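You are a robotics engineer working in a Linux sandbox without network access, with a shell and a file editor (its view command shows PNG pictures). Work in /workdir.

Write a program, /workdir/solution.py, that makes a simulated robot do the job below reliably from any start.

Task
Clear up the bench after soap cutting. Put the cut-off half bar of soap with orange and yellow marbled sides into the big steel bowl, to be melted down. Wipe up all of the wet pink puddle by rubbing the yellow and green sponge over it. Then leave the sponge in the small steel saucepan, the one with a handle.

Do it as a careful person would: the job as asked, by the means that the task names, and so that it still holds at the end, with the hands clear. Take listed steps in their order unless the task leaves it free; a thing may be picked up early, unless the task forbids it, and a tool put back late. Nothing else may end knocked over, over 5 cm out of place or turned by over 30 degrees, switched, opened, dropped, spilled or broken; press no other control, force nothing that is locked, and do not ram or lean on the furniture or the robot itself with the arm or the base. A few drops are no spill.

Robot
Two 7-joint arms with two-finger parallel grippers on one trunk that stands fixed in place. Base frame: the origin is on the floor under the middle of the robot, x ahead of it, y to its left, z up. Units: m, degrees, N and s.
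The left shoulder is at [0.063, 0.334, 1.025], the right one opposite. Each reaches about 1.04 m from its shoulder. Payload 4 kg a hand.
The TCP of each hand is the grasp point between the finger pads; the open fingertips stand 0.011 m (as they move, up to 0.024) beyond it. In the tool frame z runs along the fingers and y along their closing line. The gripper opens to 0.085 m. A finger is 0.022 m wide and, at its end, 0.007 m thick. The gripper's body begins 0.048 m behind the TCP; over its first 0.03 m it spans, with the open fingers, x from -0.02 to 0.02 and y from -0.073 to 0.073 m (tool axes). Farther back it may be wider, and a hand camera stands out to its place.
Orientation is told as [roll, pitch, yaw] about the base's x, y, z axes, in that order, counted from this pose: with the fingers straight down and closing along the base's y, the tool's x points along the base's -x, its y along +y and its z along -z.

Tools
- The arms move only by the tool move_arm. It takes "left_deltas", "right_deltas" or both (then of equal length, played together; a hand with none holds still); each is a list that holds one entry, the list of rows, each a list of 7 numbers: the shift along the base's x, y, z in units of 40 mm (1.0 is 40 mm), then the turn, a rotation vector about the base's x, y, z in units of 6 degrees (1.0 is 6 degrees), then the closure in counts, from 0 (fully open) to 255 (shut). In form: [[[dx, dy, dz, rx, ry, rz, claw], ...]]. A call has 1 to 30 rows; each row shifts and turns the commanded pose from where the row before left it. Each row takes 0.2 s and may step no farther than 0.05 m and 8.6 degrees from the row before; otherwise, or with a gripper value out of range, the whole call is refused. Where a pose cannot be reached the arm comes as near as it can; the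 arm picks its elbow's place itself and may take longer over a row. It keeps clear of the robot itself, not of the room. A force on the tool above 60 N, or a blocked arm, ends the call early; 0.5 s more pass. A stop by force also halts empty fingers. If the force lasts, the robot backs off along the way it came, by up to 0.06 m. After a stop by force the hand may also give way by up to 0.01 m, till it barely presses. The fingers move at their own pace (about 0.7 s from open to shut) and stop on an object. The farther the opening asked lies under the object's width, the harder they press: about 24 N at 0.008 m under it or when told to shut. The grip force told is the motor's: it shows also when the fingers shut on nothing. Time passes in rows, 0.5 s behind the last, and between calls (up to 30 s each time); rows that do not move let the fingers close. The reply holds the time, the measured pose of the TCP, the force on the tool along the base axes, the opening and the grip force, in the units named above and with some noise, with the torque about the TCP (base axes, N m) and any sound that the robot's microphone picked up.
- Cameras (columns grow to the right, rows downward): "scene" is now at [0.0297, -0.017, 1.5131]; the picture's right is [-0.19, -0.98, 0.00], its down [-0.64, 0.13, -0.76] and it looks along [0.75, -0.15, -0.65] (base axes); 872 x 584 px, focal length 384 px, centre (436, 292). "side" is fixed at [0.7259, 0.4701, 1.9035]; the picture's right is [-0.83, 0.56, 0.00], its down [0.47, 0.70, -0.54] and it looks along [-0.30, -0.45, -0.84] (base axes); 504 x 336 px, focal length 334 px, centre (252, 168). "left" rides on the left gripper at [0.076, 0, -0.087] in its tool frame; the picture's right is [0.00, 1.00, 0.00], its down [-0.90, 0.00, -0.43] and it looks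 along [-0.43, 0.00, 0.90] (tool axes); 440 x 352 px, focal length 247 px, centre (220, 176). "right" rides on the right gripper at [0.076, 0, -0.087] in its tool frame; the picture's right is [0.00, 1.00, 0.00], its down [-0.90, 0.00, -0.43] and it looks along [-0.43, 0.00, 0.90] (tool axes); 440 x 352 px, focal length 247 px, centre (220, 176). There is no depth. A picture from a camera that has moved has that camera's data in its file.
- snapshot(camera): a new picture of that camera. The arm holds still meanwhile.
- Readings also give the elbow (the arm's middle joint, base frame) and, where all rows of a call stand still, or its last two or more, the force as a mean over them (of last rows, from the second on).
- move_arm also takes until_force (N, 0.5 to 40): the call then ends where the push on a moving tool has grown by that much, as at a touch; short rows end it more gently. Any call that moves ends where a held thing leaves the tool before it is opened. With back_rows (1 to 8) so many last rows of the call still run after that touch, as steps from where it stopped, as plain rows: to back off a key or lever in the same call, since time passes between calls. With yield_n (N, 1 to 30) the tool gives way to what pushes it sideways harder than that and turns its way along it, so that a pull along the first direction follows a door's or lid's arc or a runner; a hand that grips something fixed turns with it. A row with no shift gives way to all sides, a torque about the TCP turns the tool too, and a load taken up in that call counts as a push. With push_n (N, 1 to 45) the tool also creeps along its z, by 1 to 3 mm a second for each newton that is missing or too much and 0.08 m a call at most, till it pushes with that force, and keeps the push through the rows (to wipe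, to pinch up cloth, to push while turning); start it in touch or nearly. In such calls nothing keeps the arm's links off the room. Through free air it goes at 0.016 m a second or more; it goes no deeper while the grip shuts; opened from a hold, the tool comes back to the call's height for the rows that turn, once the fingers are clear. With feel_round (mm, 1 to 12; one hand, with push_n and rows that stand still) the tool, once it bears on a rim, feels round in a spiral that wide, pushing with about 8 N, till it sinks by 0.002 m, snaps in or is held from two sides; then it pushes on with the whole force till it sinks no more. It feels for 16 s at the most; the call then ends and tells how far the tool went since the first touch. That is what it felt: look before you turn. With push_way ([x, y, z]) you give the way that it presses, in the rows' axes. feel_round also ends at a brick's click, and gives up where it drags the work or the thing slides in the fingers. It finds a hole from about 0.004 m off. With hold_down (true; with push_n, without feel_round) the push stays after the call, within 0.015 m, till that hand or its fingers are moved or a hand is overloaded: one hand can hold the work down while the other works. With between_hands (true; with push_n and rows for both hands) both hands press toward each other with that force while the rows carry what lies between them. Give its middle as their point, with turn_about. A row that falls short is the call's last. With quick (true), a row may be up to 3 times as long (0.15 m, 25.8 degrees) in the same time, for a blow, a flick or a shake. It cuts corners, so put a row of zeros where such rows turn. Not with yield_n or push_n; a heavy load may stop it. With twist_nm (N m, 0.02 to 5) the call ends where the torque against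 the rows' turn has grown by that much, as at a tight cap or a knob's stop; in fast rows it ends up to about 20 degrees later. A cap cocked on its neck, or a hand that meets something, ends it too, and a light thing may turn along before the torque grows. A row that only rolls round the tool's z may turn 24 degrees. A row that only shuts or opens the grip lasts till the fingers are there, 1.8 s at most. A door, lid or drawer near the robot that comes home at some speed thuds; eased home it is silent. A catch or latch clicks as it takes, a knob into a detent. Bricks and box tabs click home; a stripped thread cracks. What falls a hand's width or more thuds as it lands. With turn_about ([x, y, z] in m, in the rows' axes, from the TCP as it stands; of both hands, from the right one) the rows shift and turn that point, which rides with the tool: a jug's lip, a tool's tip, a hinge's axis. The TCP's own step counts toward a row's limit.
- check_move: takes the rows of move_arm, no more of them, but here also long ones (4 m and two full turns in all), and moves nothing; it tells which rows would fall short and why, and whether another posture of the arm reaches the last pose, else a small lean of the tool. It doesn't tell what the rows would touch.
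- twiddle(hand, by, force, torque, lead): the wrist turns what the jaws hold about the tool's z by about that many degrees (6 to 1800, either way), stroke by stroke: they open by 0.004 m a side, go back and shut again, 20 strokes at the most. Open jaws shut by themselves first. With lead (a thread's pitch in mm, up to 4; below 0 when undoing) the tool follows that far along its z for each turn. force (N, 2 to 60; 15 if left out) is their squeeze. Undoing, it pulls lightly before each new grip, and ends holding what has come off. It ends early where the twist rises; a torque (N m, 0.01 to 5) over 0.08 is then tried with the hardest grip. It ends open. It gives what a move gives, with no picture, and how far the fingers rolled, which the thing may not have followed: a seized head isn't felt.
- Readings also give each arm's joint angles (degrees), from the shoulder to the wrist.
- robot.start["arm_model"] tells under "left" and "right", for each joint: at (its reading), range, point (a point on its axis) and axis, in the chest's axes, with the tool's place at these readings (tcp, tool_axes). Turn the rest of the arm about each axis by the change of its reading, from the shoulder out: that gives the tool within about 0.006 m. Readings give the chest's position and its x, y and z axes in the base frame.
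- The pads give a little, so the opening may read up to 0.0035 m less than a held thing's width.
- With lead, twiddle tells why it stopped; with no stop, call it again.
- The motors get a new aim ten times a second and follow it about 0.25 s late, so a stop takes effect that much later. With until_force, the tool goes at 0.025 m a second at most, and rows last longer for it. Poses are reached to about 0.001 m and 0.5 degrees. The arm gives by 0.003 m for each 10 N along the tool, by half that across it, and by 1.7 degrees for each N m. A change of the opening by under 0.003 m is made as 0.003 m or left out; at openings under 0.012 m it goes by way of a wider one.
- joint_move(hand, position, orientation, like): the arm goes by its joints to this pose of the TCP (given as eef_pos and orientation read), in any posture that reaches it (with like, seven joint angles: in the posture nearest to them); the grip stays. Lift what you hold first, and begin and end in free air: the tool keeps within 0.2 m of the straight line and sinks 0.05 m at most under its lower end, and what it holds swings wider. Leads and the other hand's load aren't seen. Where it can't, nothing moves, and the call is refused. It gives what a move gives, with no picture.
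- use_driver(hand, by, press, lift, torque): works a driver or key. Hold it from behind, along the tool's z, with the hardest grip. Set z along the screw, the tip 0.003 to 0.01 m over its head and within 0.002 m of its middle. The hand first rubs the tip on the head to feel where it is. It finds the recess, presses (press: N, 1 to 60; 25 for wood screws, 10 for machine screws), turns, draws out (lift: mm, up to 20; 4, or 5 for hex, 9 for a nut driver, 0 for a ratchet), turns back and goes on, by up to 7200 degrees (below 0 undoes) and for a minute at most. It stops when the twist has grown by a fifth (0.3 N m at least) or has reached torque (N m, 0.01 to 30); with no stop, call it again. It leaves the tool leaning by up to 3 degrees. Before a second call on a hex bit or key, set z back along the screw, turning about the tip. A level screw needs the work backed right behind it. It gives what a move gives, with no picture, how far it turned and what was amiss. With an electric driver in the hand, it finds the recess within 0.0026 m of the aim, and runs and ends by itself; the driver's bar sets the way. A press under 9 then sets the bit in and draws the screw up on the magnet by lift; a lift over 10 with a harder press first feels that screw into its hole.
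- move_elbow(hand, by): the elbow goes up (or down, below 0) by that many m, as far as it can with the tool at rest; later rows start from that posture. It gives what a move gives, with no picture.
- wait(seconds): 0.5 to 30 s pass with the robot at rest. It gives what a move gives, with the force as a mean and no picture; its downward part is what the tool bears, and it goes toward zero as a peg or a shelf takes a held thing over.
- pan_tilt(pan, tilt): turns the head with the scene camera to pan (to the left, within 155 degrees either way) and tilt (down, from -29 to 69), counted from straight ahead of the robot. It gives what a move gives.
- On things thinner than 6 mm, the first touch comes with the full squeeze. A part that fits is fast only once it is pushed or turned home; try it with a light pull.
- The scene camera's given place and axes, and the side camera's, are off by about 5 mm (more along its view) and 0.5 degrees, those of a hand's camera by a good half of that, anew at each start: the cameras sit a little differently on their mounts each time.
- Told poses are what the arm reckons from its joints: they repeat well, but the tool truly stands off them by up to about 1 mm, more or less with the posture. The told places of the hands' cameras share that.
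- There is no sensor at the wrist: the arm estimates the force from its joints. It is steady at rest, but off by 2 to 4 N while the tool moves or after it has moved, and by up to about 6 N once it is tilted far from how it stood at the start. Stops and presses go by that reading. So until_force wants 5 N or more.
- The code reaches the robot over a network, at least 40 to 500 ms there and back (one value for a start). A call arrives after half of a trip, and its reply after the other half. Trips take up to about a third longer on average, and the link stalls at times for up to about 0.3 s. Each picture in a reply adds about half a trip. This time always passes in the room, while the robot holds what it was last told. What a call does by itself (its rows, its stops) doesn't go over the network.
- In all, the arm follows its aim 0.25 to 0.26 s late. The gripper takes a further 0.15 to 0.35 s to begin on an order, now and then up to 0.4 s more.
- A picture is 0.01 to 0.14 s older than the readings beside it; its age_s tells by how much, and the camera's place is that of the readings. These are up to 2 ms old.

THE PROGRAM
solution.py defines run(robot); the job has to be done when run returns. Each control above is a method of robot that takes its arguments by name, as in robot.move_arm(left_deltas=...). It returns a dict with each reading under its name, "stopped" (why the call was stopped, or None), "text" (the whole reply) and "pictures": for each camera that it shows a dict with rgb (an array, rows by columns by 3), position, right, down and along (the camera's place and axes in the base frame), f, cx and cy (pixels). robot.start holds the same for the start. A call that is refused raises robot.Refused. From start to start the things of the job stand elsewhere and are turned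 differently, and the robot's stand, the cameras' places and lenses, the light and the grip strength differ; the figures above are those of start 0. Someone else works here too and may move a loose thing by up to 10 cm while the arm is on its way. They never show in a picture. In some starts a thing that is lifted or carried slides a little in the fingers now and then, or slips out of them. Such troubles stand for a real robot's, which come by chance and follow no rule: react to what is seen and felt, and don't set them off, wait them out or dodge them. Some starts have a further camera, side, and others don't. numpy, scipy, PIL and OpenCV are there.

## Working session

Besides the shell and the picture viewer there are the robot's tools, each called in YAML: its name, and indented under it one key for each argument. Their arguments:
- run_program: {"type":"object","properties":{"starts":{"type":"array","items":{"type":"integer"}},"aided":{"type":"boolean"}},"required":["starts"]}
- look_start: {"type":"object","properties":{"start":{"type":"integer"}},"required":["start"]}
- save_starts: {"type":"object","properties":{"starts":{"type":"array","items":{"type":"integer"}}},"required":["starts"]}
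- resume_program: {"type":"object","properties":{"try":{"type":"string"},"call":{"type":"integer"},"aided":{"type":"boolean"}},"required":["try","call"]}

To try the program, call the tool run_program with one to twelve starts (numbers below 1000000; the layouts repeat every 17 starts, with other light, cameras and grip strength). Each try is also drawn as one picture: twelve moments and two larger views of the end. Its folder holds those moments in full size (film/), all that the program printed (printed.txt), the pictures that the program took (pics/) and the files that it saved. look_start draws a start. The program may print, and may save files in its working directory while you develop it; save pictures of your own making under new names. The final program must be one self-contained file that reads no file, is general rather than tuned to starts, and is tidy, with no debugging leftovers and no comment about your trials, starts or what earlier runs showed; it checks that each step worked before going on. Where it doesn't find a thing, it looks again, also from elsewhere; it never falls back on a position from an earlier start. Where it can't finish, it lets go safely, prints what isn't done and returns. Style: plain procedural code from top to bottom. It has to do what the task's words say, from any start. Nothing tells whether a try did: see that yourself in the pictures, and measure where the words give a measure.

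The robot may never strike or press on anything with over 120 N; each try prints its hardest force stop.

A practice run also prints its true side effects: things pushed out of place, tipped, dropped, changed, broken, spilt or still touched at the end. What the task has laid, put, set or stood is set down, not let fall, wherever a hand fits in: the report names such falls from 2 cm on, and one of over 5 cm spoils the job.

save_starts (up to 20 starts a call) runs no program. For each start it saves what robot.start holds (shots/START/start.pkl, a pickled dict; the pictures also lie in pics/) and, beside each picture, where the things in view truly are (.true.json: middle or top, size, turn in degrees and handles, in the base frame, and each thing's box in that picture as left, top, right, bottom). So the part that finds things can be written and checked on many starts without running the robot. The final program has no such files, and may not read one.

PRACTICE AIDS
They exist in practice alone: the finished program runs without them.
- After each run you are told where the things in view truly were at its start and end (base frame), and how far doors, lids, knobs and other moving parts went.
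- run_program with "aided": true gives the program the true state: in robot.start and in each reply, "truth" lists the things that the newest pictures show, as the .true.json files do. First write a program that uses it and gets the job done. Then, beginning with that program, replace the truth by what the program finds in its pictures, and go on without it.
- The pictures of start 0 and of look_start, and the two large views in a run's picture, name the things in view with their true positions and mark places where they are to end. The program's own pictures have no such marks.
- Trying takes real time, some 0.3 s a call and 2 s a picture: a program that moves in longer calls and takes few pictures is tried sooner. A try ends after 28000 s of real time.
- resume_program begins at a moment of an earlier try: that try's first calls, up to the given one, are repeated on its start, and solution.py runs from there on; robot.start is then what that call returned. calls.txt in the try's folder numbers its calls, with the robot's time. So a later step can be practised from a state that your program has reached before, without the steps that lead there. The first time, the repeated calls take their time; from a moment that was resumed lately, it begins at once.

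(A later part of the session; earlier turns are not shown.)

```bash
cd /workdir; cat dev/core.py
```

```text
"""Clear up the bench: soap into the bowl, wipe up the puddle, sponge into the saucepan."""
import cv2
import numpy as np
from scipy import ndimage
from scipy.spatial import cKDTree
from scipy.spatial.transform import Rotation

BENCH = 0.86            # height of the bench top
HOVER = BENCH + 0.2     # height of the TCP on its way, above every rim
REACH = 0.8             # farthest work, level distance from a shoulder
CELL = 0.002            # cell of the maps seen from above
ZONE = (np.array([0.6, 0.0]), np.array([0.3, 0.85]))    # middle and half size of the area searched
SIDE = {'left': 1, 'right': -1}
OPEN = 0.085
ATTEMPTS = 8

# sides: the two across the length; colours: its colour class, then a looser one; skin: the colour of one face;
# play: opening to spare; squeeze: share of the width asked; offset: farthest grip from the middle; bulge: of an end when held
SOAP = dict(name='soap', length=0.092, sides=(0.021, 0.039), colours=('soap', 'marbled'), skin='orange',
            play=0.016, squeeze=0.0, offset=0.036, bulge=0.0)
SPONGE = dict(name='sponge', length=0.09, sides=(0.06, 0.032), colours=('sponge',), skin='green',
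              play=0.026, squeeze=0.65, offset=0.012, bulge=0.006)
# wide, close: the least score of a vessel in a picture from the head and from a hand above it
BOWL = dict(name='bowl', radius=0.125, height=0.124, wide=0.5, close=0.35)
PAN = dict(name='saucepan', radius=0.0675, height=0.072, wide=0.85, close=0.46)

now = {}        # the newest readings
claw = {}       # the closure asked of each hand
places = {}     # where things were last seen


# ---------------------------------------------------------------- moving

def unit(angle):
    return np.array([np.cos(np.radians(angle)), np.sin(np.radians(angle))])


def note(reply):
    now.update(reply)
    return reply


def shoulder(hand):
    return np.array([0.06, SIDE[hand] * 0.33])


def nearer_hand(*spots):
    return min(SIDE, key=lambda hand: max(np.linalg.norm(spot - shoulder(hand)) for spot in spots))


def twist_of(hand, spot, yaw):
    """How far the wrist is wound at this yaw; it can go from 0 to 360 degrees, and no further."""
    out = spot[:2] - shoulder(hand)
    return SIDE[hand] * (yaw - np.degrees(np.arctan2(out[1], out[0]))) % 360


def yaw_of(hand, spot, twist):
    out = spot[:2] - shoulder(hand)
    return SIDE[hand] * twist + np.degrees(np.arctan2(out[1], out[0]))


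def attitude(hand, spot, yaw, tilt=(0, 0)):
    """Fingers down at this yaw and tilt, leaning outward only as much as the arm needs to get there."""
    out = spot[:2] - shoulder(hand)
    distance = np.linalg.norm(out)
    upper_arm, forearm, tool = 0.421, 0.314, 0.309
    for lean in np.radians(np.arange(0, 46, 0.5)):
        ahead, up = distance - tool * np.sin(lean), spot[2] + tool * np.cos(lean) - 1.025
        span = np.hypot(ahead, up)
        bend = np.arccos(np.clip((span ** 2 + forearm ** 2 - upper_arm ** 2) / (2 * span * forearm), -1, 1))
        if span < 0.715 and np.degrees(np.arctan2(up, ahead) - bend - lean) < 22:
            break
    outward = Rotation.from_rotvec(lean * np.array([out[1], -out[0], 0]) / distance)
    return outward * Rotation.from_euler('z', yaw, degrees=True) * Rotation.from_rotvec([*tilt, 0], degrees=True)


def pose(hand):
    turn = Rotation.from_euler('xyz', now[hand + '_orientation'], degrees=True)
    quaternion = turn.as_quat()
    return np.array(now[hand + '_eef_pos']), turn, np.degrees(2 * np.arctan2(quaternion[2], quaternion[3]))


def play(robot, hand, steps, **options):
    """Plays steps of shift (m) and turn (degrees); tells whether they ran to their end."""
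    rows = [[float(v) for v in np.divide(step, [0.04] * 3 + [6] * 3)] + [claw[hand]] for step in steps]
    for first in range(0, len(rows), 30):
        try:
            note(robot.move_arm(**{hand + '_deltas': [rows[first:first + 30]]}, **options))
        except robot.Refused:
            return False
        if now['stopped']:
            return False
    return True


def move(robot, hand, goal, yaw=None, tilt=(0, 0), step=0.04, **options):
    """A straight move of the TCP; tells whether it ran to its end."""
    goal = np.array([*goal[:2], max(goal[2], BENCH + 0.012)])
    start, turn, start_yaw = pose(hand)
    twists = twist_of(hand, start, start_yaw), twist_of(hand, goal, start_yaw if yaw is None else yaw)
    tilts = (attitude(hand, start, start_yaw).inv() * turn).as_rotvec(degrees=True)[:2], tilt
    count = int(np.ceil(max(np.linalg.norm(goal - start) / step, abs(twists[1] - twists[0]) / 8, 1)))
    while True:
        way = zip(*(np.linspace(*ends, count + 1) for ends in ((start, goal), twists, tilts)))
        path = [attitude(hand, spot, yaw_of(hand, spot, twist), lean) for spot, twist, lean in way]
        turns = [(after * before.inv()).as_rotvec(degrees=True) for before, after in zip(path, path[1:])]
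        if np.linalg.norm(turns, axis=1).max() < 8.4:
            return play(robot, hand, [[*(goal - start) / count, *turn] for turn in turns], **options)
        count += 1


def rise(robot, hand, height=HOVER):
    spot = pose(hand)[0]
    return spot[2] > height - 0.005 or move(robot, hand, [*spot[:2], height], step=0.025)


def travel(robot, hand, spot, yaw, height=HOVER):
    return rise(robot, hand, min(height, HOVER)) and move(robot, hand, [*spot, height], yaw, step=0.035)


def touch_down(robot, hand, spot, yaw, tilt=(0, 0), step=0.008):
    """Lowers the hand until it bears on something, due at this spot; the force is noisy, so an early stop is felt for again."""
    last = np.inf
    while not move(robot, hand, spot - [0, 0, 0.02], yaw, tilt, step, until_force=5):
        height = pose(hand)[0][2]
        if height < spot[2] + 0.009 or height > last - 0.003 or not holding(hand):
            return True
        last = height
    return False


def grip(robot, hand, width):
    claw[hand] = int(np.clip(round((1 - width / OPEN) * 255), 0, 255))
    play(robot, hand, [[0] * 6])


def holding(hand):
    return claw[hand] > 0 and now[hand + '_width'] > 0.012 and now[hand + '_finger_force'] > 2


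def rest_spot(hand):
    return np.array([0.4, SIDE[hand] * 0.5, BENCH + 0.34])


def unfold(robot, hand):
    """Brings the arm into its working posture, elbow up and wrist free to turn."""
    twist = float(twist_of(hand, rest_spot(hand), SIDE[hand] * 90))
    try:
        note(robot.joint_move(hand=hand, position=rest_spot(hand).tolist(), orientation=[0, 0, SIDE[hand] * 90],
                              like=[twist - 90, 15, 0, 70, 0, 95, 180 - twist]))
    except robot.Refused:
        move(robot, hand, rest_spot(hand), SIDE[hand] * 90)


def park(robot):
    """Both hands go up and aside, out of the head's view."""
    for hand in SIDE:
        if np.linalg.norm(pose(hand)[0] - rest_spot(hand)) > 0.02:
            rise(robot, hand)
            move(robot, hand, rest_spot(hand), SIDE[hand] * 90)


# ---------------------------------------------------------------- pictures

def plane(centre, half, height):
    x, y = np.meshgrid(*[c + np.arange(-h, h + 1e-6, CELL) for c, h in zip(centre, np.broadcast_to(half, 2))])
    return np.dstack([x, y, np.full_like(x, height)])


def sample(pic, image, points, blank=0.0):
    """What an image laid over the picture shows at these points of the room."""
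    rays = points - pic['position']
    depth = np.maximum(rays @ pic['along'], 1e-4)
    col = pic['cx'] - 0.5 + pic['f'] * (rays @ pic['right']) / depth
    row = pic['cy'] - 0.5 + pic['f'] * (rays @ pic['down']) / depth
    return cv2.remap(image.astype('f4'), col.astype('f4'), row.astype('f4'), cv2.INTER_LINEAR, borderValue=(blank,) * 3)


def add_colours(pic):
    """Sorts the pixels by their colour against that of the bench, which takes out light and colour cast."""
    light = np.log(cv2.GaussianBlur(pic['rgb'].astype('f4'), (0, 0), 0.7) + 8)
    tone = np.dstack([light[..., 0] - light[..., 1], light[..., 1] - light[..., 2], light[..., 1]])
    seen = sample(pic, tone, plane((0.65, 0), (0.2, 0.8), BENCH)).reshape(-1, 3)
    wood = seen[((seen > [0.02, 0.2, 4.7]) & (seen < [0.3, 0.6, 6])).all(1)]
    pic['tone'] = tone - (np.median(wood, 0) if len(wood) > 100 else [0.15, 0.38, 5.25])
    red, yellow, bright = np.moveaxis(pic['tone'], -1, 0)
    lit = bright > -0.9
    pic['orange'] = (red - 0.14 * yellow > 0.11) & (yellow > -0.2) & lit
    pic['gold'] = (red + 0.09 * bright > 0.05) & (yellow > 0.15) & lit & ~pic['orange']
    pic['soap'] = pic['orange'] | pic['gold']
    pic['green'] = (red < -0.45) & (yellow > -0.15)
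    pic['sponge'] = pic['green'] | ((yellow + 0.5 * bright > 0.28) & (red < 0.12)) | ((red < -0.15) & (yellow > 0.2))
    pic['pink'] = (red - 0.4 * yellow > 0.1) & (yellow < -0.17) & (yellow > -0.5) & lit
    pic['bench'] = (np.abs(red - 0.25 * yellow) < 0.07) & (np.abs(yellow - 0.05) < 0.38) & (bright > -0.5)
    pic['marbled'] = (pic['soap'] | pic['bench']) & ndimage.binary_dilation(pic['gold'], iterations=10)
    pic['wood'] = pic['bench'] & (np.abs(yellow) < 0.15) & (bright > -0.3)
    pic['steel'] = (np.abs(red - 0.35 * yellow) < 0.08) & (yellow < -0.1) & (bright > -1.2)
    pic['black'] = (np.abs(red + 0.15) < 0.15) & (yellow < 0) & (bright < -0.55)
    return pic


def look(robot, camera):
    pic = note(robot.snapshot(camera=camera))['pictures'][camera]
    return add_colours({key: np.asarray(value) for key, value in pic.items()})


def head_look(robot, spot):
    """A picture from the head, turned toward this spot."""
    note(robot.pan_tilt(pan=float(np.degrees(np.arctan2(spot[1], spot[0]))), tilt=48))
    return look(robot, 'scene')


def views(robot, side):
    """Pictures of the whole bench, this side first: from the head, and then from the hands."""
    for y in (0.3 * side, -0.3 * side, 0.0):
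        park(robot)
        yield head_look(robot, (0.6, y))
    for hand in sorted(SIDE, key=lambda h: -side * SIDE[h]):
        for y in (0.55, 0.35, 0.15):
            park(robot)
            spot = np.array([0.52, SIDE[hand] * y])
            travel(robot, hand, spot, yaw_of(hand, spot, 30), BENCH + 0.32)
            yield look(robot, hand)


def spread(image, kernel):
    kernel = (kernel / np.abs(kernel).sum()).astype('f4')
    return cv2.filter2D(image.astype('f4'), -1, kernel, borderType=cv2.BORDER_CONSTANT)


def rectangle(length, width, yaw):
    offsets = plane((0, 0), CELL * np.ceil(np.hypot(length, width) / 2 / CELL + 1), 0)[..., :2]
    outside = np.maximum(np.abs(offsets @ unit(yaw)) - length / 2, np.abs(offsets @ unit(yaw + 90)) - width / 2)
    return np.clip(0.5 - outside / CELL, 0, 1)


def contrast(image, length, width, yaw, margin, weight=1.0):
    """Mean of a map in a rectangle less its mean in a margin round it, for every place of the rectangle."""
    inner, outer = length * width, (length + 2 * margin) * (width + 2 * margin)
    inside = spread(image, rectangle(length, width, yaw))
    whole = spread(image, rectangle(length + 2 * margin, width + 2 * margin, yaw))
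    return inside - weight * (whole * outer - inside * inner) / (outer - inner)


def peaks(score, grid, floor, count=4):
    """The best places within reach, as (score, place)."""
    spots = grid[..., :2]
    score = np.where(np.min([np.linalg.norm(spots - shoulder(h), axis=-1) for h in SIDE], 0) < REACH, score, -np.inf)
    found = []
    while len(found) < count and score.max() > floor:
        found.append((score.max(), spots[np.unravel_index(score.argmax(), score.shape)]))
        score[np.linalg.norm(spots - found[-1][1], axis=-1) < 0.07] = -np.inf
    return found


# ---------------------------------------------------------------- finding things in one picture

def bench_top(pic):
    """Which cells of the search zone lie on the bench."""
    wood = ndimage.binary_opening(sample(pic, pic['wood'], plane(*ZONE, BENCH)) > 0.5, iterations=6)
    top = np.zeros(wood.shape, 'u1')
    if wood.any():
        cv2.fillConvexPoly(top, cv2.convexHull(cv2.findNonZero(wood.astype('u1'))), 1)
    return top > 0


def spot_soap(pic):
    """An orange strip with marbling beside it, or a marbled face."""
    grid = plane(*ZONE, BENCH + 0.02)
    top = ndimage.binary_dilation(bench_top(pic), iterations=12)
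    orange, gold = (top * sample(pic, pic[colour], grid) for colour in ('orange', 'gold'))
    best = np.zeros(top.shape)
    for yaw in range(0, 180, 12):
        marbled = spread(gold, rectangle(0.14, 0.07, yaw))
        strip = contrast(orange, 0.088, 0.018, yaw, 0.025, 1.5) * np.clip(0.5 + 12 * marbled, 0, 1)
        face = contrast(orange + gold, 0.09, 0.04, yaw, 0.025, 1.5) * np.clip(8 * marbled, 0, 1)
        best = np.maximum.reduce([best, strip, 0.7 * face])
    return peaks(best, grid, 0.25)


def spot_sponge(pic):
    """A green rectangle, or a yellow one with some green."""
    grid = plane(*ZONE, BENCH + 0.032)
    top = ndimage.binary_dilation(bench_top(pic), iterations=25)
    colour = top * sample(pic, 0.6 * pic['sponge'] + 0.4 * pic['green'], grid)
    return peaks(np.max([contrast(colour, 0.09, 0.06, yaw, 0.02) for yaw in range(0, 180, 15)], 0), grid, 0.25)


def rim_scores(pic, vessel, centre, half):
    """How much of a vessel's rim shows as an edge, for every place of its middle."""
    radius = vessel['radius']
    grid = plane(centre, np.add(half, radius + 0.01), BENCH + vessel['height'])
    held = ndimage.binary_dilation(ndimage.binary_opening(pic['green'], iterations=18), np.ones((3, 3)), iterations=16)
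    tone = sample(pic, np.where(held[..., None], np.nan, pic['tone']), grid, np.nan)
    slope = (cv2.Sobel(tone, -1, 1, 0) + 1j * cv2.Sobel(tone, -1, 0, 1)) / 8
    edges = np.nan_to_num((slope ** 2).sum(-1)) / np.nan_to_num((np.abs(slope) ** 2).sum(-1) + 0.03 ** 2, nan=1)
    offsets = plane((0, 0), CELL * np.ceil(radius / CELL + 5), 0) @ [1, 1j, 0]
    ring = np.exp(-0.5 * ((np.abs(offsets) - radius) / 0.003) ** 2 + 2j * np.angle(offsets))
    score = (spread(edges.real, ring.real) + spread(edges.imag, ring.imag)) * 2 / np.pi
    score /= np.maximum(spread(np.isfinite(slope[..., 0]), np.abs(ring)), 0.6)
    return np.where((np.abs(grid[..., :2] - centre) <= half).all(-1), score, -1), grid


def find_handle(pic, centre):
    """A thin black bar that stands out from this middle, as (score, direction)."""
    angles = np.arange(0, 360, 2)
    along, across = unit(angles).T[:, None], unit(angles + 90).T[:, None]

    def dark(radii, aside):
        spots = centre + along * np.reshape(radii, (-1, 1)) + across * aside
        return sample(pic, pic['black'], np.dstack([spots, np.full(spots.shape[:2], BENCH + 0.085)])).mean(1)

    bar = np.linspace(0.11, 0.2, 10)
    scores = [dark(bar, s) - dark(bar, s - 0.028) - dark(bar, s + 0.028) - 0.5 * dark([0.25, 0.265], s) for s in (-0.01, 0, 0.01)]
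    score = ndimage.gaussian_filter1d(np.max(scores, 0), 0.7, mode='wrap')
    return score.max(), angles[score.argmax()]


def spot_vessel(pic, vessel):
    """A rim of the vessel's size; the saucepan's also has steel in it and a handle on it."""
< truncated lines 321-589 >
...6 * thing['offset'], 0, 0.6 * thing['offset']):
                    spot = np.array([*(centre + shift + offset * unit(yaw)), BENCH + max(block['height'], 0.026) + 0.002])
                    rooms.append(clearance(points, spot, attitude(hand, spot, yaw), min(block['width'] + thing['play'], OPEN)))
            slides.append((min(max(rooms), 0.008) - 0.1 * np.linalg.norm(shift), shift))
    return max(slides, key=lambda slide: slide[0])[1] if slides else None


# ---------------------------------------------------------------- picking and placing

def slide_clear(robot, thing, block):
    """Presses the shut fingertips on a block that is hemmed in and draws it into the open."""
    hand, centre = block['hand'], block['centre']
    behind = scan(robot, hand, centre, 250)[1]
    park(robot)
    block = dict(block, wide=head_look(robot, centre))
    follow_vessels(block['wide'])
    points = obstacles(np.vstack([block['cloud'], behind]), block)
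    shift = plan_slide(thing, block, points)
    if shift is None:
        return
    presses = []
    for offset in (0, -0.012, 0.012):
        tip = np.array([*(centre + offset * unit(block['yaw'])), 0.0])
        tip[2] = top_at(block, tip[:2])
        for twist in range(30, 331, 20):
            for tilt in ((0, 0), (-20, 0), (20, 0), (0, -20), (0, 20)):
                yaw = yaw_of(hand, tip, twist)
                turn = attitude(hand, tip, yaw, tilt)
                back = turn.apply([0, 0, 1])
                room = min(clearance(points, tip + 0.024 * back + [*part * shift, 0], turn, 0) for part in (0, 0.5, 1))
                presses.append((min(room, 0.004) - 0.2 * abs(offset) - 0.0002 * np.abs(tilt).sum(), tip + 0.024 * back, yaw, tilt, back))
    _, spot, yaw, tilt, back = max(presses, key=lambda press: press[0])
    above = spot + 0.07 * back
    if not travel(robot, hand, above[:2], yaw, max(HOVER, above[2])):
        return
    grip(robot, hand, 0)
    move(robot, hand, above, yaw, tilt, step=0.025)
    move(robot, hand, spot - 0.012 * back, yaw, tilt, step=0.006, until_force=5)
    if pose(hand)[0][2] < spot[2] + 0.01:
        count = int(np.ceil(np.linalg.norm(shift) / 0.005))
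        play(robot, hand, [[0] * 6] * 2 + [[*shift / count, 0, 0, 0, 0]] * count, push_n=5, push_way=[0, 0, -1])
        places[thing['name']] = centre + shift
    move(robot, hand, pose(hand)[0] + 0.07 * back, yaw, tilt, step=0.02)


def still_there(robot, block):
    score, centre, yaw = match_top(look(robot, block['hand']), block, 0.04)
    along, across = np.abs((centre - block['centre']) @ unit([block['yaw'], block['yaw'] + 90]))
    return score > 0.25 and along < 0.012 and across < 0.009 and abs(yaw - block['yaw']) < 13


def pick(robot, thing, block, failed):
    """Takes the block and lifts it; gives the grasp, or None. Failed lists where and why earlier picks ended."""
    hand = block['hand']
    before = [reason for place, reason in failed if np.linalg.norm(block['centre'] - place) < 0.005]
    grasp = plan_grasp(thing, block, 3 if 'blocked' in before else 1)
    spot, yaw, tilt, back = (grasp[key] for key in ('spot', 'yaw', 'tilt', 'back'))
    if (grasp['room'] < -0.004 or before.count('blocked') > 1) and before.count('slid') < 2:
        failed.append((block['centre'], 'slid'))
        slide_clear(robot, thing, block)
        return None
    above = spot + back * 0.075
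    if not travel(robot, hand, above[:2], yaw, max(HOVER, above[2])):
        return None
    grip(robot, hand, grasp['opening'])
    for goal, options in ((above, dict(step=0.025)), (spot, dict(step=0.01, until_force=7))):
        move(robot, hand, goal, yaw, tilt, **options)
        blocked = pose(hand)[0][2] > goal[2] + 0.008
        if blocked or not (before.count('gone') > 1 or still_there(robot, block)):
            failed.append((block['centre'], 'blocked' if blocked else 'gone'))
            move(robot, hand, above, yaw, tilt, step=0.02)
            return None
    grip(robot, hand, thing['squeeze'] * block['width'])
    if not holding(hand):
        grip(robot, hand, grasp['opening'])
    if move(robot, hand, above, yaw, tilt, step=0.015):
        rise(robot, hand)
    return grasp if holding(hand) else None


def offset_in_hand(pic, block, grasp):
    """How far ahead of the TCP the middle of the held block sits, judged by its end nearest to the camera."""
    spot, turn, _ = pose(block['hand'])
    along = np.arange(-0.09, 0.02, 0.001)
    line = spot + turn.apply([[a, 0, block['height'] - grasp['hang'] - 0.003] for a in along])
    seen = ndimage.binary_opening(sample(pic, pic[block['colour']], line[None])[0] > 0.5, iterations=4)
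    offset = along[seen.argmax()] + block['length'] / 2 + block['bulge']
    return offset if seen.any() and abs(offset - grasp['offset']) < 0.025 else grasp['offset']


def find_rim(pic, vessel, half, floor):
    """The middle of the vessel's rim, looked for round its last place, or None."""
    hits = peaks(*rim_scores(pic, vessel, places[vessel['name']], half), floor, 1)
    return hits[0][1] if hits else None


def hover_over(robot, hand, vessel):
    """Brings the hand to where its camera has the rim in view, and measures the rim from there."""
    misses = 0
    for attempt in range(4):
        spot = places[vessel['name']]
        yaw = yaw_of(hand, spot, 110 - 50 * misses)
        if misses > 1 or np.linalg.norm(spot - shoulder(hand)) > REACH + 0.05:
            break
        if not travel(robot, hand, spot + (0.05 * unit(yaw) if vessel is PAN else 0), yaw, HOVER + 0.03):
            break
        pic = look(robot, hand)
        centre = find_rim(pic, vessel, 0.12, vessel['close'])
        if centre is None:
            misses += 1
            follow_vessels(head_look(robot, spot))
            continue
        places[vessel['name']] = centre
        if np.linalg.norm(centre - spot) < 0.03:
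            return pic
    return None


def find_vessel(robot, vessel, side):
    """Looks for a vessel in views of the bench, and makes sure of it from close above."""
    tried = []
    for pic in views(robot, side):
        for _, spot in spot_vessel(pic, vessel):
            if all(np.linalg.norm(spot - old) > 0.04 for old in tried):
                tried.append(spot)
                note_vessel(pic, vessel, spot)
                park(robot)
                if hover_over(robot, nearer_hand(spot), vessel):
                    return True
                del places[vessel['name']]
    return False


def put_in(robot, vessel, block, grasp):
    """Sets the held block down on the floor of the vessel; tells whether it was let go there."""
    hand = block['hand']
    floor = BENCH + 0.005 + grasp['hang']
    tilt = (0, grasp['tilt'][1] / 2)
    for attempt in range(4):
        pic = hover_over(robot, hand, vessel)
        if pic is None or not holding(hand):
            return False
        centre, yaw = places[vessel['name']], pose(hand)[2]
        spot = centre - np.clip(offset_in_hand(pic, block, grasp), -0.03, 0.018) * unit(yaw)
        move(robot, hand, [*spot, HOVER + 0.01], yaw, tilt)
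        move(robot, hand, [*spot, floor + vessel['height'] + 0.015], yaw, tilt, step=0.02)
        if vessel is PAN and attempt < 3:
            seen = find_rim(look(robot, hand), vessel, 0.04, 0.35)
            if seen is None or np.linalg.norm(seen - centre) > 0.008:
                continue
            spot = spot + (seen - centre) / 2
        if not holding(hand):
            return False
        touched = touch_down(robot, hand, np.array([*spot, floor]), yaw, tilt)
        height = pose(hand)[0][2]
        if not holding(hand):
            return False
        if touched and height < floor + 0.025:
            if vessel is PAN:
                move(robot, hand, [*spot, max(height + 0.004, BENCH + 0.048)], yaw, tilt)
            grip(robot, hand, min(block['width'] + 0.024, 0.081))
            move(robot, hand, [*spot, HOVER], yaw, step=0.015)
            return True
    return False


def lies_in(block, vessel):
    """Whether the block lies inside the rim, as the picture taken of the block shows it."""
    name = vessel['name']
    if name not in places or np.linalg.norm(block['centre'] - places[name]) > vessel['radius'] + 0.1:
        return False
    centre = find_rim(block['pic'], vessel, 0.12, 0.46)
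    if centre is not None:
        places[name] = centre
    inside = np.linalg.norm(block['centre'] - places[name]) < 0.7 * vessel['radius']
    return inside and block['top'] < BENCH + vessel['height'] + 0.01


def put_back(robot, hand, grasp):
    """Sets what the hand holds down where it was taken from."""
    spot, yaw, tilt = (grasp[key] for key in ('spot', 'yaw', 'tilt'))
    above = spot + 0.075 * grasp['back']
    travel(robot, hand, above[:2], yaw)
    move(robot, hand, above, yaw, tilt, step=0.025)
    touch_down(robot, hand, spot, yaw, tilt)
    grip(robot, hand, grasp['opening'])
    move(robot, hand, above, yaw, tilt, step=0.02)


def deliver(robot, thing, vessel, block, grasp):
    """Puts the held block into the vessel; failing that it goes back, and the vessel has to be found anew."""
    hand = block['hand']
    if vessel['name'] in places and holding(hand):
        put_in(robot, vessel, block, grasp)
    if holding(hand):
        put_back(robot, hand, grasp)
        places.pop(vessel['name'], None)
    places[thing['name']] = pose(hand)[0][:2]


# ---------------------------------------------------------------- the puddle

def find_puddle(robot, side):
    """The cells of the puddle, as a hand sees them from above, and the points round it."""
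    for pic in views(robot, side):
        for area, bare, cells in pink_patches([pic], *ZONE):
            spot = cells.mean(0)
            hand = nearer_hand(spot)
            if area > 0.001 and bare > 0.7 and np.linalg.norm(spot - shoulder(hand)) < REACH:
                pics, cloud = scan(robot, hand, spot)
                patches = [p for p in pink_patches(pics, spot, 0.08) if p[0] > 0.001 and p[1] > 0.6]
                if patches:
                    return patches[0][2], cloud
    return None, None


def wipe(robot, hand, cells, points, offset, hang):
    """Rubs the sponge to and fro over the cells, lane by lane, with the hand turned to where it has room.

    Tells whether all strokes were made."""
    plans = []
    for twist in range(30, 331, 15):
        yaw = yaw_of(hand, cells.mean(0), twist)
        axes = unit([yaw, yaw + 90])
        low, high = (cells @ axes).min(0), (cells @ axes).max(0)
        spare = max((high[0] - low[0] + 0.024 - SPONGE['length']) / 2, 0)
        lanes = (low[0] + high[0]) / 2 - offset + np.linspace(-spare, spare, 1 + int(np.ceil(2 * spare / 0.05)))
        middle, stroke = (low[1] + high[1]) / 2, max(high[1] - low[1], 0.05)
        spots = [np.array([*axes @ [lane, middle + s * stroke], BENCH + hang]) for lane in lanes for s in (-0.5, 0, 0.5)]
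        sponge = (offset - 0.045, offset + 0.045, 0, 0.033, -hang)
        room = min(clearance(points, spot, attitude(hand, spot, yaw), 0.044, [sponge]) for spot in spots)
        plans.append((min(room, 0.015) - 0.002 * len(lanes) - 1e-5 * abs(twist - 110), yaw, spots[::3], stroke))
    _, yaw, starts, stroke = max(plans, key=lambda plan: plan[0])
    count = int(np.ceil(stroke / 0.011))
    ahead = np.array([*unit(yaw + 90), 0, 0, 0, 0]) * stroke / count
    if not travel(robot, hand, starts[0][:2], yaw):
        return False
    for start in starts:
        if not (move(robot, hand, start + [0, 0, 0.027], yaw, step=0.025) and holding(hand)):
            return False
        touch_down(robot, hand, start, yaw, step=0.004)
        if pose(hand)[0][2] > start[2] + 0.024:
            return False
        for _ in range(2):
            if not (holding(hand) and play(robot, hand, [[0] * 6] * 2 + [ahead] * count + [-ahead] * count, push_n=7)):
                return False
        move(robot, hand, [*pose(hand)[0][:2], start[2] + 0.027], yaw, step=0.01)
    return True


def puddle_left(robot, hand, cells):
    """The cells in and round the puddle that are still pink, and the hand's picture of them."""
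    spot = cells.mean(0)
    yaw = yaw_of(hand, spot, 110)
    travel(robot, hand, spot + 0.06 * unit(yaw), yaw, HOVER + 0.05)
    pics = [look(robot, hand), head_look(robot, spot)]
    follow_vessels(pics[1])
    near = cKDTree(cells)
    wet = [patch for pic in pics for _, bare, patch in pink_patches([pic], spot, 0.09) if bare > 0.6 and near.query(patch)[0].min() < 0.015]
    return np.vstack(wet + [np.zeros((0, 2))]), pics[0]


# ---------------------------------------------------------------- the job

def soap_into_bowl(robot):
    """Tells whether the soap lies in the bowl."""
    failed, hand = [], None
    for attempt in range(ATTEMPTS + 1):
        if BOWL['name'] not in places and not find_vessel(robot, BOWL, 1):
            return False
        block = locate(robot, SOAP, 1, hand)
        if block is None:
            return False
        if lies_in(block, BOWL):
            return True
        hand = block['hand']
        grasp = pick(robot, SOAP, block, failed) if attempt < ATTEMPTS else None
        if grasp:
            deliver(robot, SOAP, BOWL, block, grasp)
    return False


def wipe_and_stow(robot):
    """Tells whether the puddle is gone and whether the sponge lies in the saucepan."""
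    find_vessel(robot, PAN, -1)
    cells, cloud = find_puddle(robot, -1)
    wet, wiped, rounds = cells, False, 0 if cells is None else 5
    hand = None if cells is None else nearer_hand(cells.mean(0), places.get(PAN['name'], cells.mean(0)))
    failed = []
    for attempt in range(ATTEMPTS + 1):
        if (wiped or not rounds) and PAN['name'] not in places and not find_vessel(robot, PAN, -1):
            break
        block = locate(robot, SPONGE, -1, hand)
        if block is None:
            break
        if (wiped or not rounds) and lies_in(block, PAN):
            return wiped, True
        hand = block['hand']
        grasp = pick(robot, SPONGE, block, failed) if attempt < ATTEMPTS else None
        if not grasp:
            continue
        offset = grasp['offset']
        while rounds and not wiped and holding(hand):
            follow_vessels(head_look(robot, cells.mean(0)))
            rounds -= 1
            if wipe(robot, hand, wet, obstacles(cloud, block), offset, grasp['hang']):
                wet, pic = puddle_left(robot, hand, cells)
                wiped, offset = not len(wet), offset_in_hand(pic, block, grasp)
        deliver(robot, SPONGE, PAN, block, grasp)
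    return wiped, False


def run(robot):
    note(robot.start)
    places.clear()
    claw.update(left=0, right=0)
    for hand in SIDE:
        unfold(robot, hand)
    if not soap_into_bowl(robot):
        print('Not done: the soap is not in the bowl.')
    wiped, stowed = wipe_and_stow(robot)
    if not wiped:
        print('Not done: the puddle is not wiped up.')
    if not stowed:
        print('Not done: the sponge is not in the saucepan.')
    park(robot)
```

```bash
cd /workdir; sed -n 318,592p dev/core.py
```

```text
def spot_vessel(pic, vessel):
    """A rim of the vessel's size; the saucepan's also has steel in it and a handle on it."""
    score, grid = rim_scores(pic, vessel, *ZONE)
    if vessel is BOWL:
        return peaks(score, grid, vessel['wide'])
    steel = spread(sample(pic, pic['steel'], grid), rectangle(0.08, 0.08, 0))
    hits = [(rim + 0.4 * find_handle(pic, spot)[0], spot) for rim, spot in peaks(score + 0.3 * steel, grid, 0.6, 6)]
    return sorted((hit for hit in hits if hit[0] > vessel['wide']), key=lambda hit: -hit[0])


def note_vessel(pic, vessel, spot):
    places[vessel['name']] = spot
    if vessel is PAN:
        places['handle'] = find_handle(pic, spot)[1]


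def follow_vessels(pic):
    """Notes the new place of a vessel that someone has moved."""
    for vessel in (BOWL, PAN):
        last = places.get(vessel['name'])
        if last is not None:
            near = [spot for _, spot in spot_vessel(pic, vessel) if np.linalg.norm(spot - last) < 0.14]
            if near and all(np.linalg.norm(spot - last) > 0.04 for spot in near):
                note_vessel(pic, vessel, near[0])


def pink_patches(pics, centre, half):
    """The flat pink patches that any of the pictures show, largest first, as (area, share of bare bench round it, cells)."""
    grid = plane(centre, half, BENCH)
    pink, bench = (np.max([sample(pic, pic[colour], grid) for pic in pics], 0) for colour in ('pink', 'bench'))
    pink = ndimage.binary_fill_holes(ndimage.binary_closing(pink > 0.5, iterations=2))
    labels = ndimage.label(ndimage.binary_opening(pink))[0]
    found = []
    for label in 1 + np.flatnonzero(np.bincount(labels.ravel())[1:] > 8):
        distance = ndimage.distance_transform_edt(labels != label) * CELL
        cells = grid[labels == label][:, :2]
        found.append((len(cells) * CELL ** 2, bench[(distance > 0.005) & (distance < 0.015)].mean(), cells))
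    return sorted(found, key=lambda patch: -patch[0])


def match_top(pic, block, half):
    """Where the top of a measured block shows now, as (score, middle, yaw)."""
    grid = plane(block['centre'], half + 0.07, block['top'])
    votes = sample(pic, pic[block['colour']] - 0.5, grid)
    near = (np.abs(grid[..., :2] - block['centre']) <= half).all(-1)
    yaws = block['yaw'] + np.arange(-15, 16, 3)
    scores = np.array([np.where(near, contrast(votes, block['length'], block['width'], yaw, 0.008), -1) for yaw in yaws])
    best = np.unravel_index(scores.argmax(), scores.shape)
    return scores[best], grid[best[1:]][:2], yaws[best[0]]


# ---------------------------------------------------------------- measuring in depth

def stereo(first, second, target):
    """The points round the target that two pictures from a hand both show."""
    base = second['position'] - first['position']
    across = base / np.linalg.norm(base)
    ahead = across * across[2] - [0, 0, 1]
    axes = np.array([across, np.cross(ahead, across), ahead])
    axes /= np.linalg.norm(axes, axis=1, keepdims=True)
    aim = axes @ ([*target, BENCH + 0.04] - first['position'])
    focal = 250
    col, row = np.meshgrid(aim[0] / aim[2] + np.arange(-290, 170) / focal, aim[1] / aim[2] + np.arange(-170, 170) / focal)
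    rays = np.dstack([col, row, np.ones_like(col)]) @ axes
    pair = [sample(pic, pic['rgb'], pic['position'] + rays).round().astype('u1') for pic in (first, second)]
    matcher = cv2.StereoSGBM_create(0, 128, 5, P1=600, P2=2400, disp12MaxDiff=1, preFilterCap=63, uniquenessRatio=10,
                                    speckleWindowSize=100, speckleRange=2, mode=cv2.STEREO_SGBM_MODE_HH)
    shift = matcher.compute(*pair) / 16
    points = first['position'] + rays * (focal * np.linalg.norm(base) / np.maximum(shift, 1))[..., None]
    good = (shift > 1) & (points[..., 2] > BENCH - 0.02)
    for pic in (first, second):
        fingers = (pic['tone'][..., 2] < -0.7) & (np.indices(pic['rgb'].shape[:2])[0] > pic['cy'] + 20)
        good &= sample(pic, ~ndimage.binary_dilation(fingers, iterations=5), points) > 0.99
    return points[good]


def cloud_of(pics, target):
    """The points that at least two of the three pairs of pictures agree on."""
    clouds = [stereo(pics[i], pics[i - 1], target) for i in range(3)]
    agreed = []
    for i, cloud in enumerate(clouds):
        others = cKDTree(np.vstack([clouds[i - 1], clouds[i - 2]]))
        agreed.append(cloud[others.query(cloud, distance_upper_bound=0.002)[0] < 1])
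    return np.vstack(agreed)


def colour_share(pics, colour, points):
    parts = [points[None, first:first + 30000] for first in range(0, len(points), 30000)]
    return np.mean([np.concatenate([sample(pic, pic[colour], part)[0] for part in parts]) for pic in pics], 0)


def blocks_in(pics, cloud, thing, colour):
    """The raised lumps of this colour that are no larger than the thing, each with the rectangle that it fills."""
    raised = cloud[(cloud[:, 2] > BENCH + 0.009) & (cloud[:, 2] < BENCH + 0.16)]
    chosen = raised[colour_share(pics, colour, raised) > 0.55] if len(raised) else raised
    if not len(chosen):
        return []
    cells = tuple(((chosen - chosen.min(0)) / [0.004, 0.004, 0.006]).astype(int).T)
    filled = np.zeros(np.max(cells, 1) + 1)
    np.add.at(filled, cells, 1)
    labels = ndimage.label(filled > 2, np.ones((3, 3, 3)))[0][cells]
    blocks = []
    for label in 1 + np.flatnonzero(np.bincount(labels)[1:] > 500):
        points = chosen[labels == label]
        spans = np.percentile(points[:, :2] @ unit(np.arange(270)), [2, 98], axis=0)
        sizes, middles = spans[1] - spans[0], spans.mean(0)
        yaw = np.argmin(sizes[:180] + 3 * sizes[90:])
        plain = colour_share(pics, thing['skin'], points).mean() > 0.6
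        blocks.append(dict(centre=middles[yaw] * unit(yaw) + middles[yaw + 90] * unit(yaw + 90), yaw=yaw,
                           length=sizes[yaw], width=sizes[yaw + 90], top=np.percentile(points[:, 2], 80),
                           colour=thing['skin'] if plain else colour, points=points, cloud=cloud, pic=pics[0]))
    return [b for b in blocks if b['length'] < 0.11 and 0.012 < b['width'] < np.hypot(*thing['sides']) + 0.006]


def best_block(pics, cloud, thing, spot):
    """The longest lump near the spot; pale marbling looks like the bench, so a looser colour may fill it out."""
    best = None
    for colour in thing['colours']:
        blocks = blocks_in(pics, cloud, thing, colour)
        if best:
            blocks = [b for b in blocks if np.linalg.norm(b['centre'] - best['centre']) < 0.04]
        best = max(blocks, key=lambda b: b['length'] - 0.1 * np.linalg.norm(b['centre'] - spot), default=best)
        if best is None or best['colour'] == thing['skin']:
            break
    return best


def scan(robot, hand, spot, twist=70):
    """Three pictures from above a spot, and the points that they show."""
    yaw = yaw_of(hand, spot, twist)
    rise(robot, hand)
    grip(robot, hand, OPEN)
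    pics = []
    for along, across in ((0.005, -0.035), (0.005, 0.035), (0.05, 0)):
        travel(robot, hand, spot + along * unit(yaw) + across * unit(yaw + 90), yaw, HOVER + 0.02)
        pics.append(look(robot, hand))
    return pics, cloud_of(pics, spot)


def measure(robot, hand, thing, spot):
    """The soap or sponge near this spot, or None; what shows only in part gets a look from other sides."""
    for twist in (70, 160, 250):
        block = best_block(*scan(robot, hand, spot, twist), thing, spot)
        if block is None:
            return None
        if block['length'] > 0.075 and (twist > 70 or np.linalg.norm(block['centre'] - spot) < 0.045):
            height = max(thing['sides'], key=lambda side: abs(side - block['width']))
            error = block['top'] - BENCH - height
            if abs(error) < 0.008:
                block.update(top=BENCH + height, points=block['points'] - [0, 0, error])
            places[thing['name']] = block['centre']
            return dict(block, length=thing['length'], height=height, bulge=thing['bulge'], hand=hand)
        spot = block['centre']
    return None


def locate(robot, thing, side, hand=None):
    """Finds the soap or sponge: where it was last, or else wherever a view of the bench suggests."""
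    last = places.get(thing['name'])
    block = None if last is None else measure(robot, hand or nearer_hand(last), thing, last)
    if block:
        return block
    tried = []
    for pic in views(robot, side):
        hits = spot_soap(pic) if thing is SOAP else spot_sponge(pic)
        if last is not None:
            hits = [(score - np.linalg.norm(spot - last), spot) for score, spot in hits if np.linalg.norm(spot - last) < 0.35]
        for _, spot in sorted(hits, key=lambda hit: -hit[0]):
            if all(np.linalg.norm(spot - old) > 0.04 for old in tried):
                tried.append(spot)
                park(robot)
                block = measure(robot, hand or nearer_hand(spot), thing, spot)
                if block:
                    return block
    return None


# ---------------------------------------------------------------- room for the hand

def obstacles(cloud, block=None):
    """The highest points of what stands about; steel mirrors too much to be measured, so the vessels are drawn in."""
    points = cloud[cloud[:, 2] > BENCH + 0.012]
    if block:
        inside = np.abs((points[:, :2] - block['centre']) @ unit([block['yaw'], block['yaw'] + 90]))
        own = (inside < np.array([block['length'], block['width']]) / 2 + 0.014).all(1) & (points[:, 2] < block['top'] + 0.008)
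        points = points[~own]
    points = points[np.argsort(-points[:, 2])]
    _, first, count = np.unique(np.round(points / 0.004), axis=0, return_index=True, return_counts=True)
    points = points[first[count > 3]]
    for vessel in (BOWL, PAN):
        if vessel['name'] in places:
            centre, radius = places[vessel['name']], vessel['radius']
            drawn = [[*(centre + r * unit(a)), BENCH + vessel['height']] for r in (radius - 0.006, radius + 0.003) for a in range(0, 360, 2)]
            if vessel is PAN:
                drawn += [[*(centre + r * unit(places['handle'] + a)), BENCH + 0.098] for r in np.arange(0.09, 0.23, 0.005) for a in (-5, 0, 5)]
            points = np.vstack([points[np.linalg.norm(points[:, :2] - centre, axis=1) > radius + 0.005], drawn])
    return points


def tip_length(opening):
    """How far the fingertips stand beyond the TCP."""
    return np.interp(opening, [0, 0.04, 0.06, 0.074, OPEN], [0.024, 0.023, 0.019, 0.016, 0.011])


def clearance(points, spot, turn, opening, extra=()):
    """The least room between the points and a hand that comes down along its fingers to this pose."""
    tip, gap = tip_length(opening), opening / 2
    # each part: from and to along the hand, from and to across it, and how far behind the TCP it begins
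    parts = np.array([(-0.011, 0.011, gap, gap + 0.014, -tip),
                      (-0.016, 0.016, 0, gap + 0.032, 0.044 - tip),
                      (-0.016, 0.016, 0, min(gap + 0.039, 0.075), 0.052 - tip),
                      (-0.02, 0.02, 0, 0.07, 0.065 - tip),
                      (-0.098, 0.056, 0, 0.015, 0.083),
                      (-0.08, 0.04, 0, 0.047, 0.1), *extra])
    along, across, up = turn.inv().apply(points - spot).T[..., None]
    room = np.max([parts[:, 0] - along, along - parts[:, 1], parts[:, 2] - np.abs(across), np.abs(across) - parts[:, 3],
                   parts[:, 4] - up], 0).min(1)
    return np.sort(room)[:4].mean() if len(room) else 1.0


def top_at(block, spot):
    under = block['points'][np.abs((block['points'][:, :2] - spot) @ unit(block['yaw'])) < 0.015]
    return np.percentile(under[:, 2], 80) if len(under) else block['top']


def plan_grasp(thing, block, care):
    """The most upright and central grasp across the block that leaves the hand room; more care asks for more room."""
    hand = block['hand']
    points = obstacles(block['cloud'], block)
    points = points[np.linalg.norm(points[:, :2] - block['centre'], axis=1) < 0.17]
    opening = min(block['width'] + thing['play'], OPEN)
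    tilts = [(roll, pitch) for roll in (0, -6, 6, -12, 12, -18, 18) for pitch in (0, -20, 20)]
    grasps = []
    for yaw in (block['yaw'], block['yaw'] + 180):
        twist = twist_of(hand, block['centre'], yaw)
        for offset in np.linspace(-thing['offset'], thing['offset'], 9) if 12 < twist < 348 else []:
            spot = block['centre'] - offset * unit(yaw)
            top = top_at(block, spot)
            for tilt in tilts if thing is SOAP else tilts[:3]:
                dips = np.abs(np.sin(np.radians(tilt))) * [opening / 2 + 0.007, 0.011]
                tips = max(top - 0.021, BENCH + 0.005 + dips.sum())
                if tilt[0] == 0 or tips + dips[0] < top - 0.005:
                    turn = attitude(hand, np.array([*spot, top]), yaw, tilt)
                    back = turn.apply([0, 0, 1])
                    goal = np.array([*spot, tips + 0.01]) + 0.013 * back
                    room = clearance(points, goal, turn, opening)
                    awkward = 5 * offset ** 2 + np.square(tilt) @ [4.5e-5, 1.5e-5] + 1e-5 * abs(twist - 110)
                    merit = min(room, 0.008 * care) + min(room, 0.003) - awkward / care
                    grasps.append(dict(merit=merit, room=room, spot=goal, yaw=yaw, tilt=tilt, back=back, opening=opening,
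                                       offset=offset, hang=goal[2] - top + block['height']))
    return max(grasps, key=lambda grasp: grasp['merit'])


def plan_slide(thing, block, points):
    """The shortest free way over the bench to a place where the fingers fit round the block."""
    hand, centre, size = block['hand'], block['centre'], np.array([block['length'], block['width']]) / 2
    axes = unit([block['yaw'], block['yaw'] + 90])
    in_way = points[points[:, 2] > block['top'] - block['height'] + 0.008][:, :2]
    grid = plane(*ZONE, BENCH)[..., :2]
    off_bench = cKDTree(grid[~bench_top(block['wide'])])

    def gap(spot):
        return np.sort((np.abs((in_way - spot) @ axes) - size).max(1))[:4].mean()

    slides = []
    for shift in (distance * unit(angle) for distance in (0.02, 0.04, 0.06, 0.08) for angle in range(0, 360, 15)):
        free = all(gap(centre + part * shift) > min(gap(centre), 0.004) - 0.002 for part in (0.25, 0.5, 0.75, 1))
        if free and off_bench.query(centre + shift)[0] > 0.025:
            rooms = []
            for yaw in (block['yaw'], block['yaw'] + 180):
                for offset in (-0.6 * thing['offset'], 0, 0.6 * thing['offset']):
                    spot = np.array([*(centre + shift + offset * unit(yaw)), BENCH + max(block['height'], 0.026) + 0.002])
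                    rooms.append(clearance(points, spot, attitude(hand, spot, yaw), min(block['width'] + thing['play'], OPEN)))
            slides.append((min(max(rooms), 0.008) - 0.1 * np.linalg.norm(shift), shift))
```

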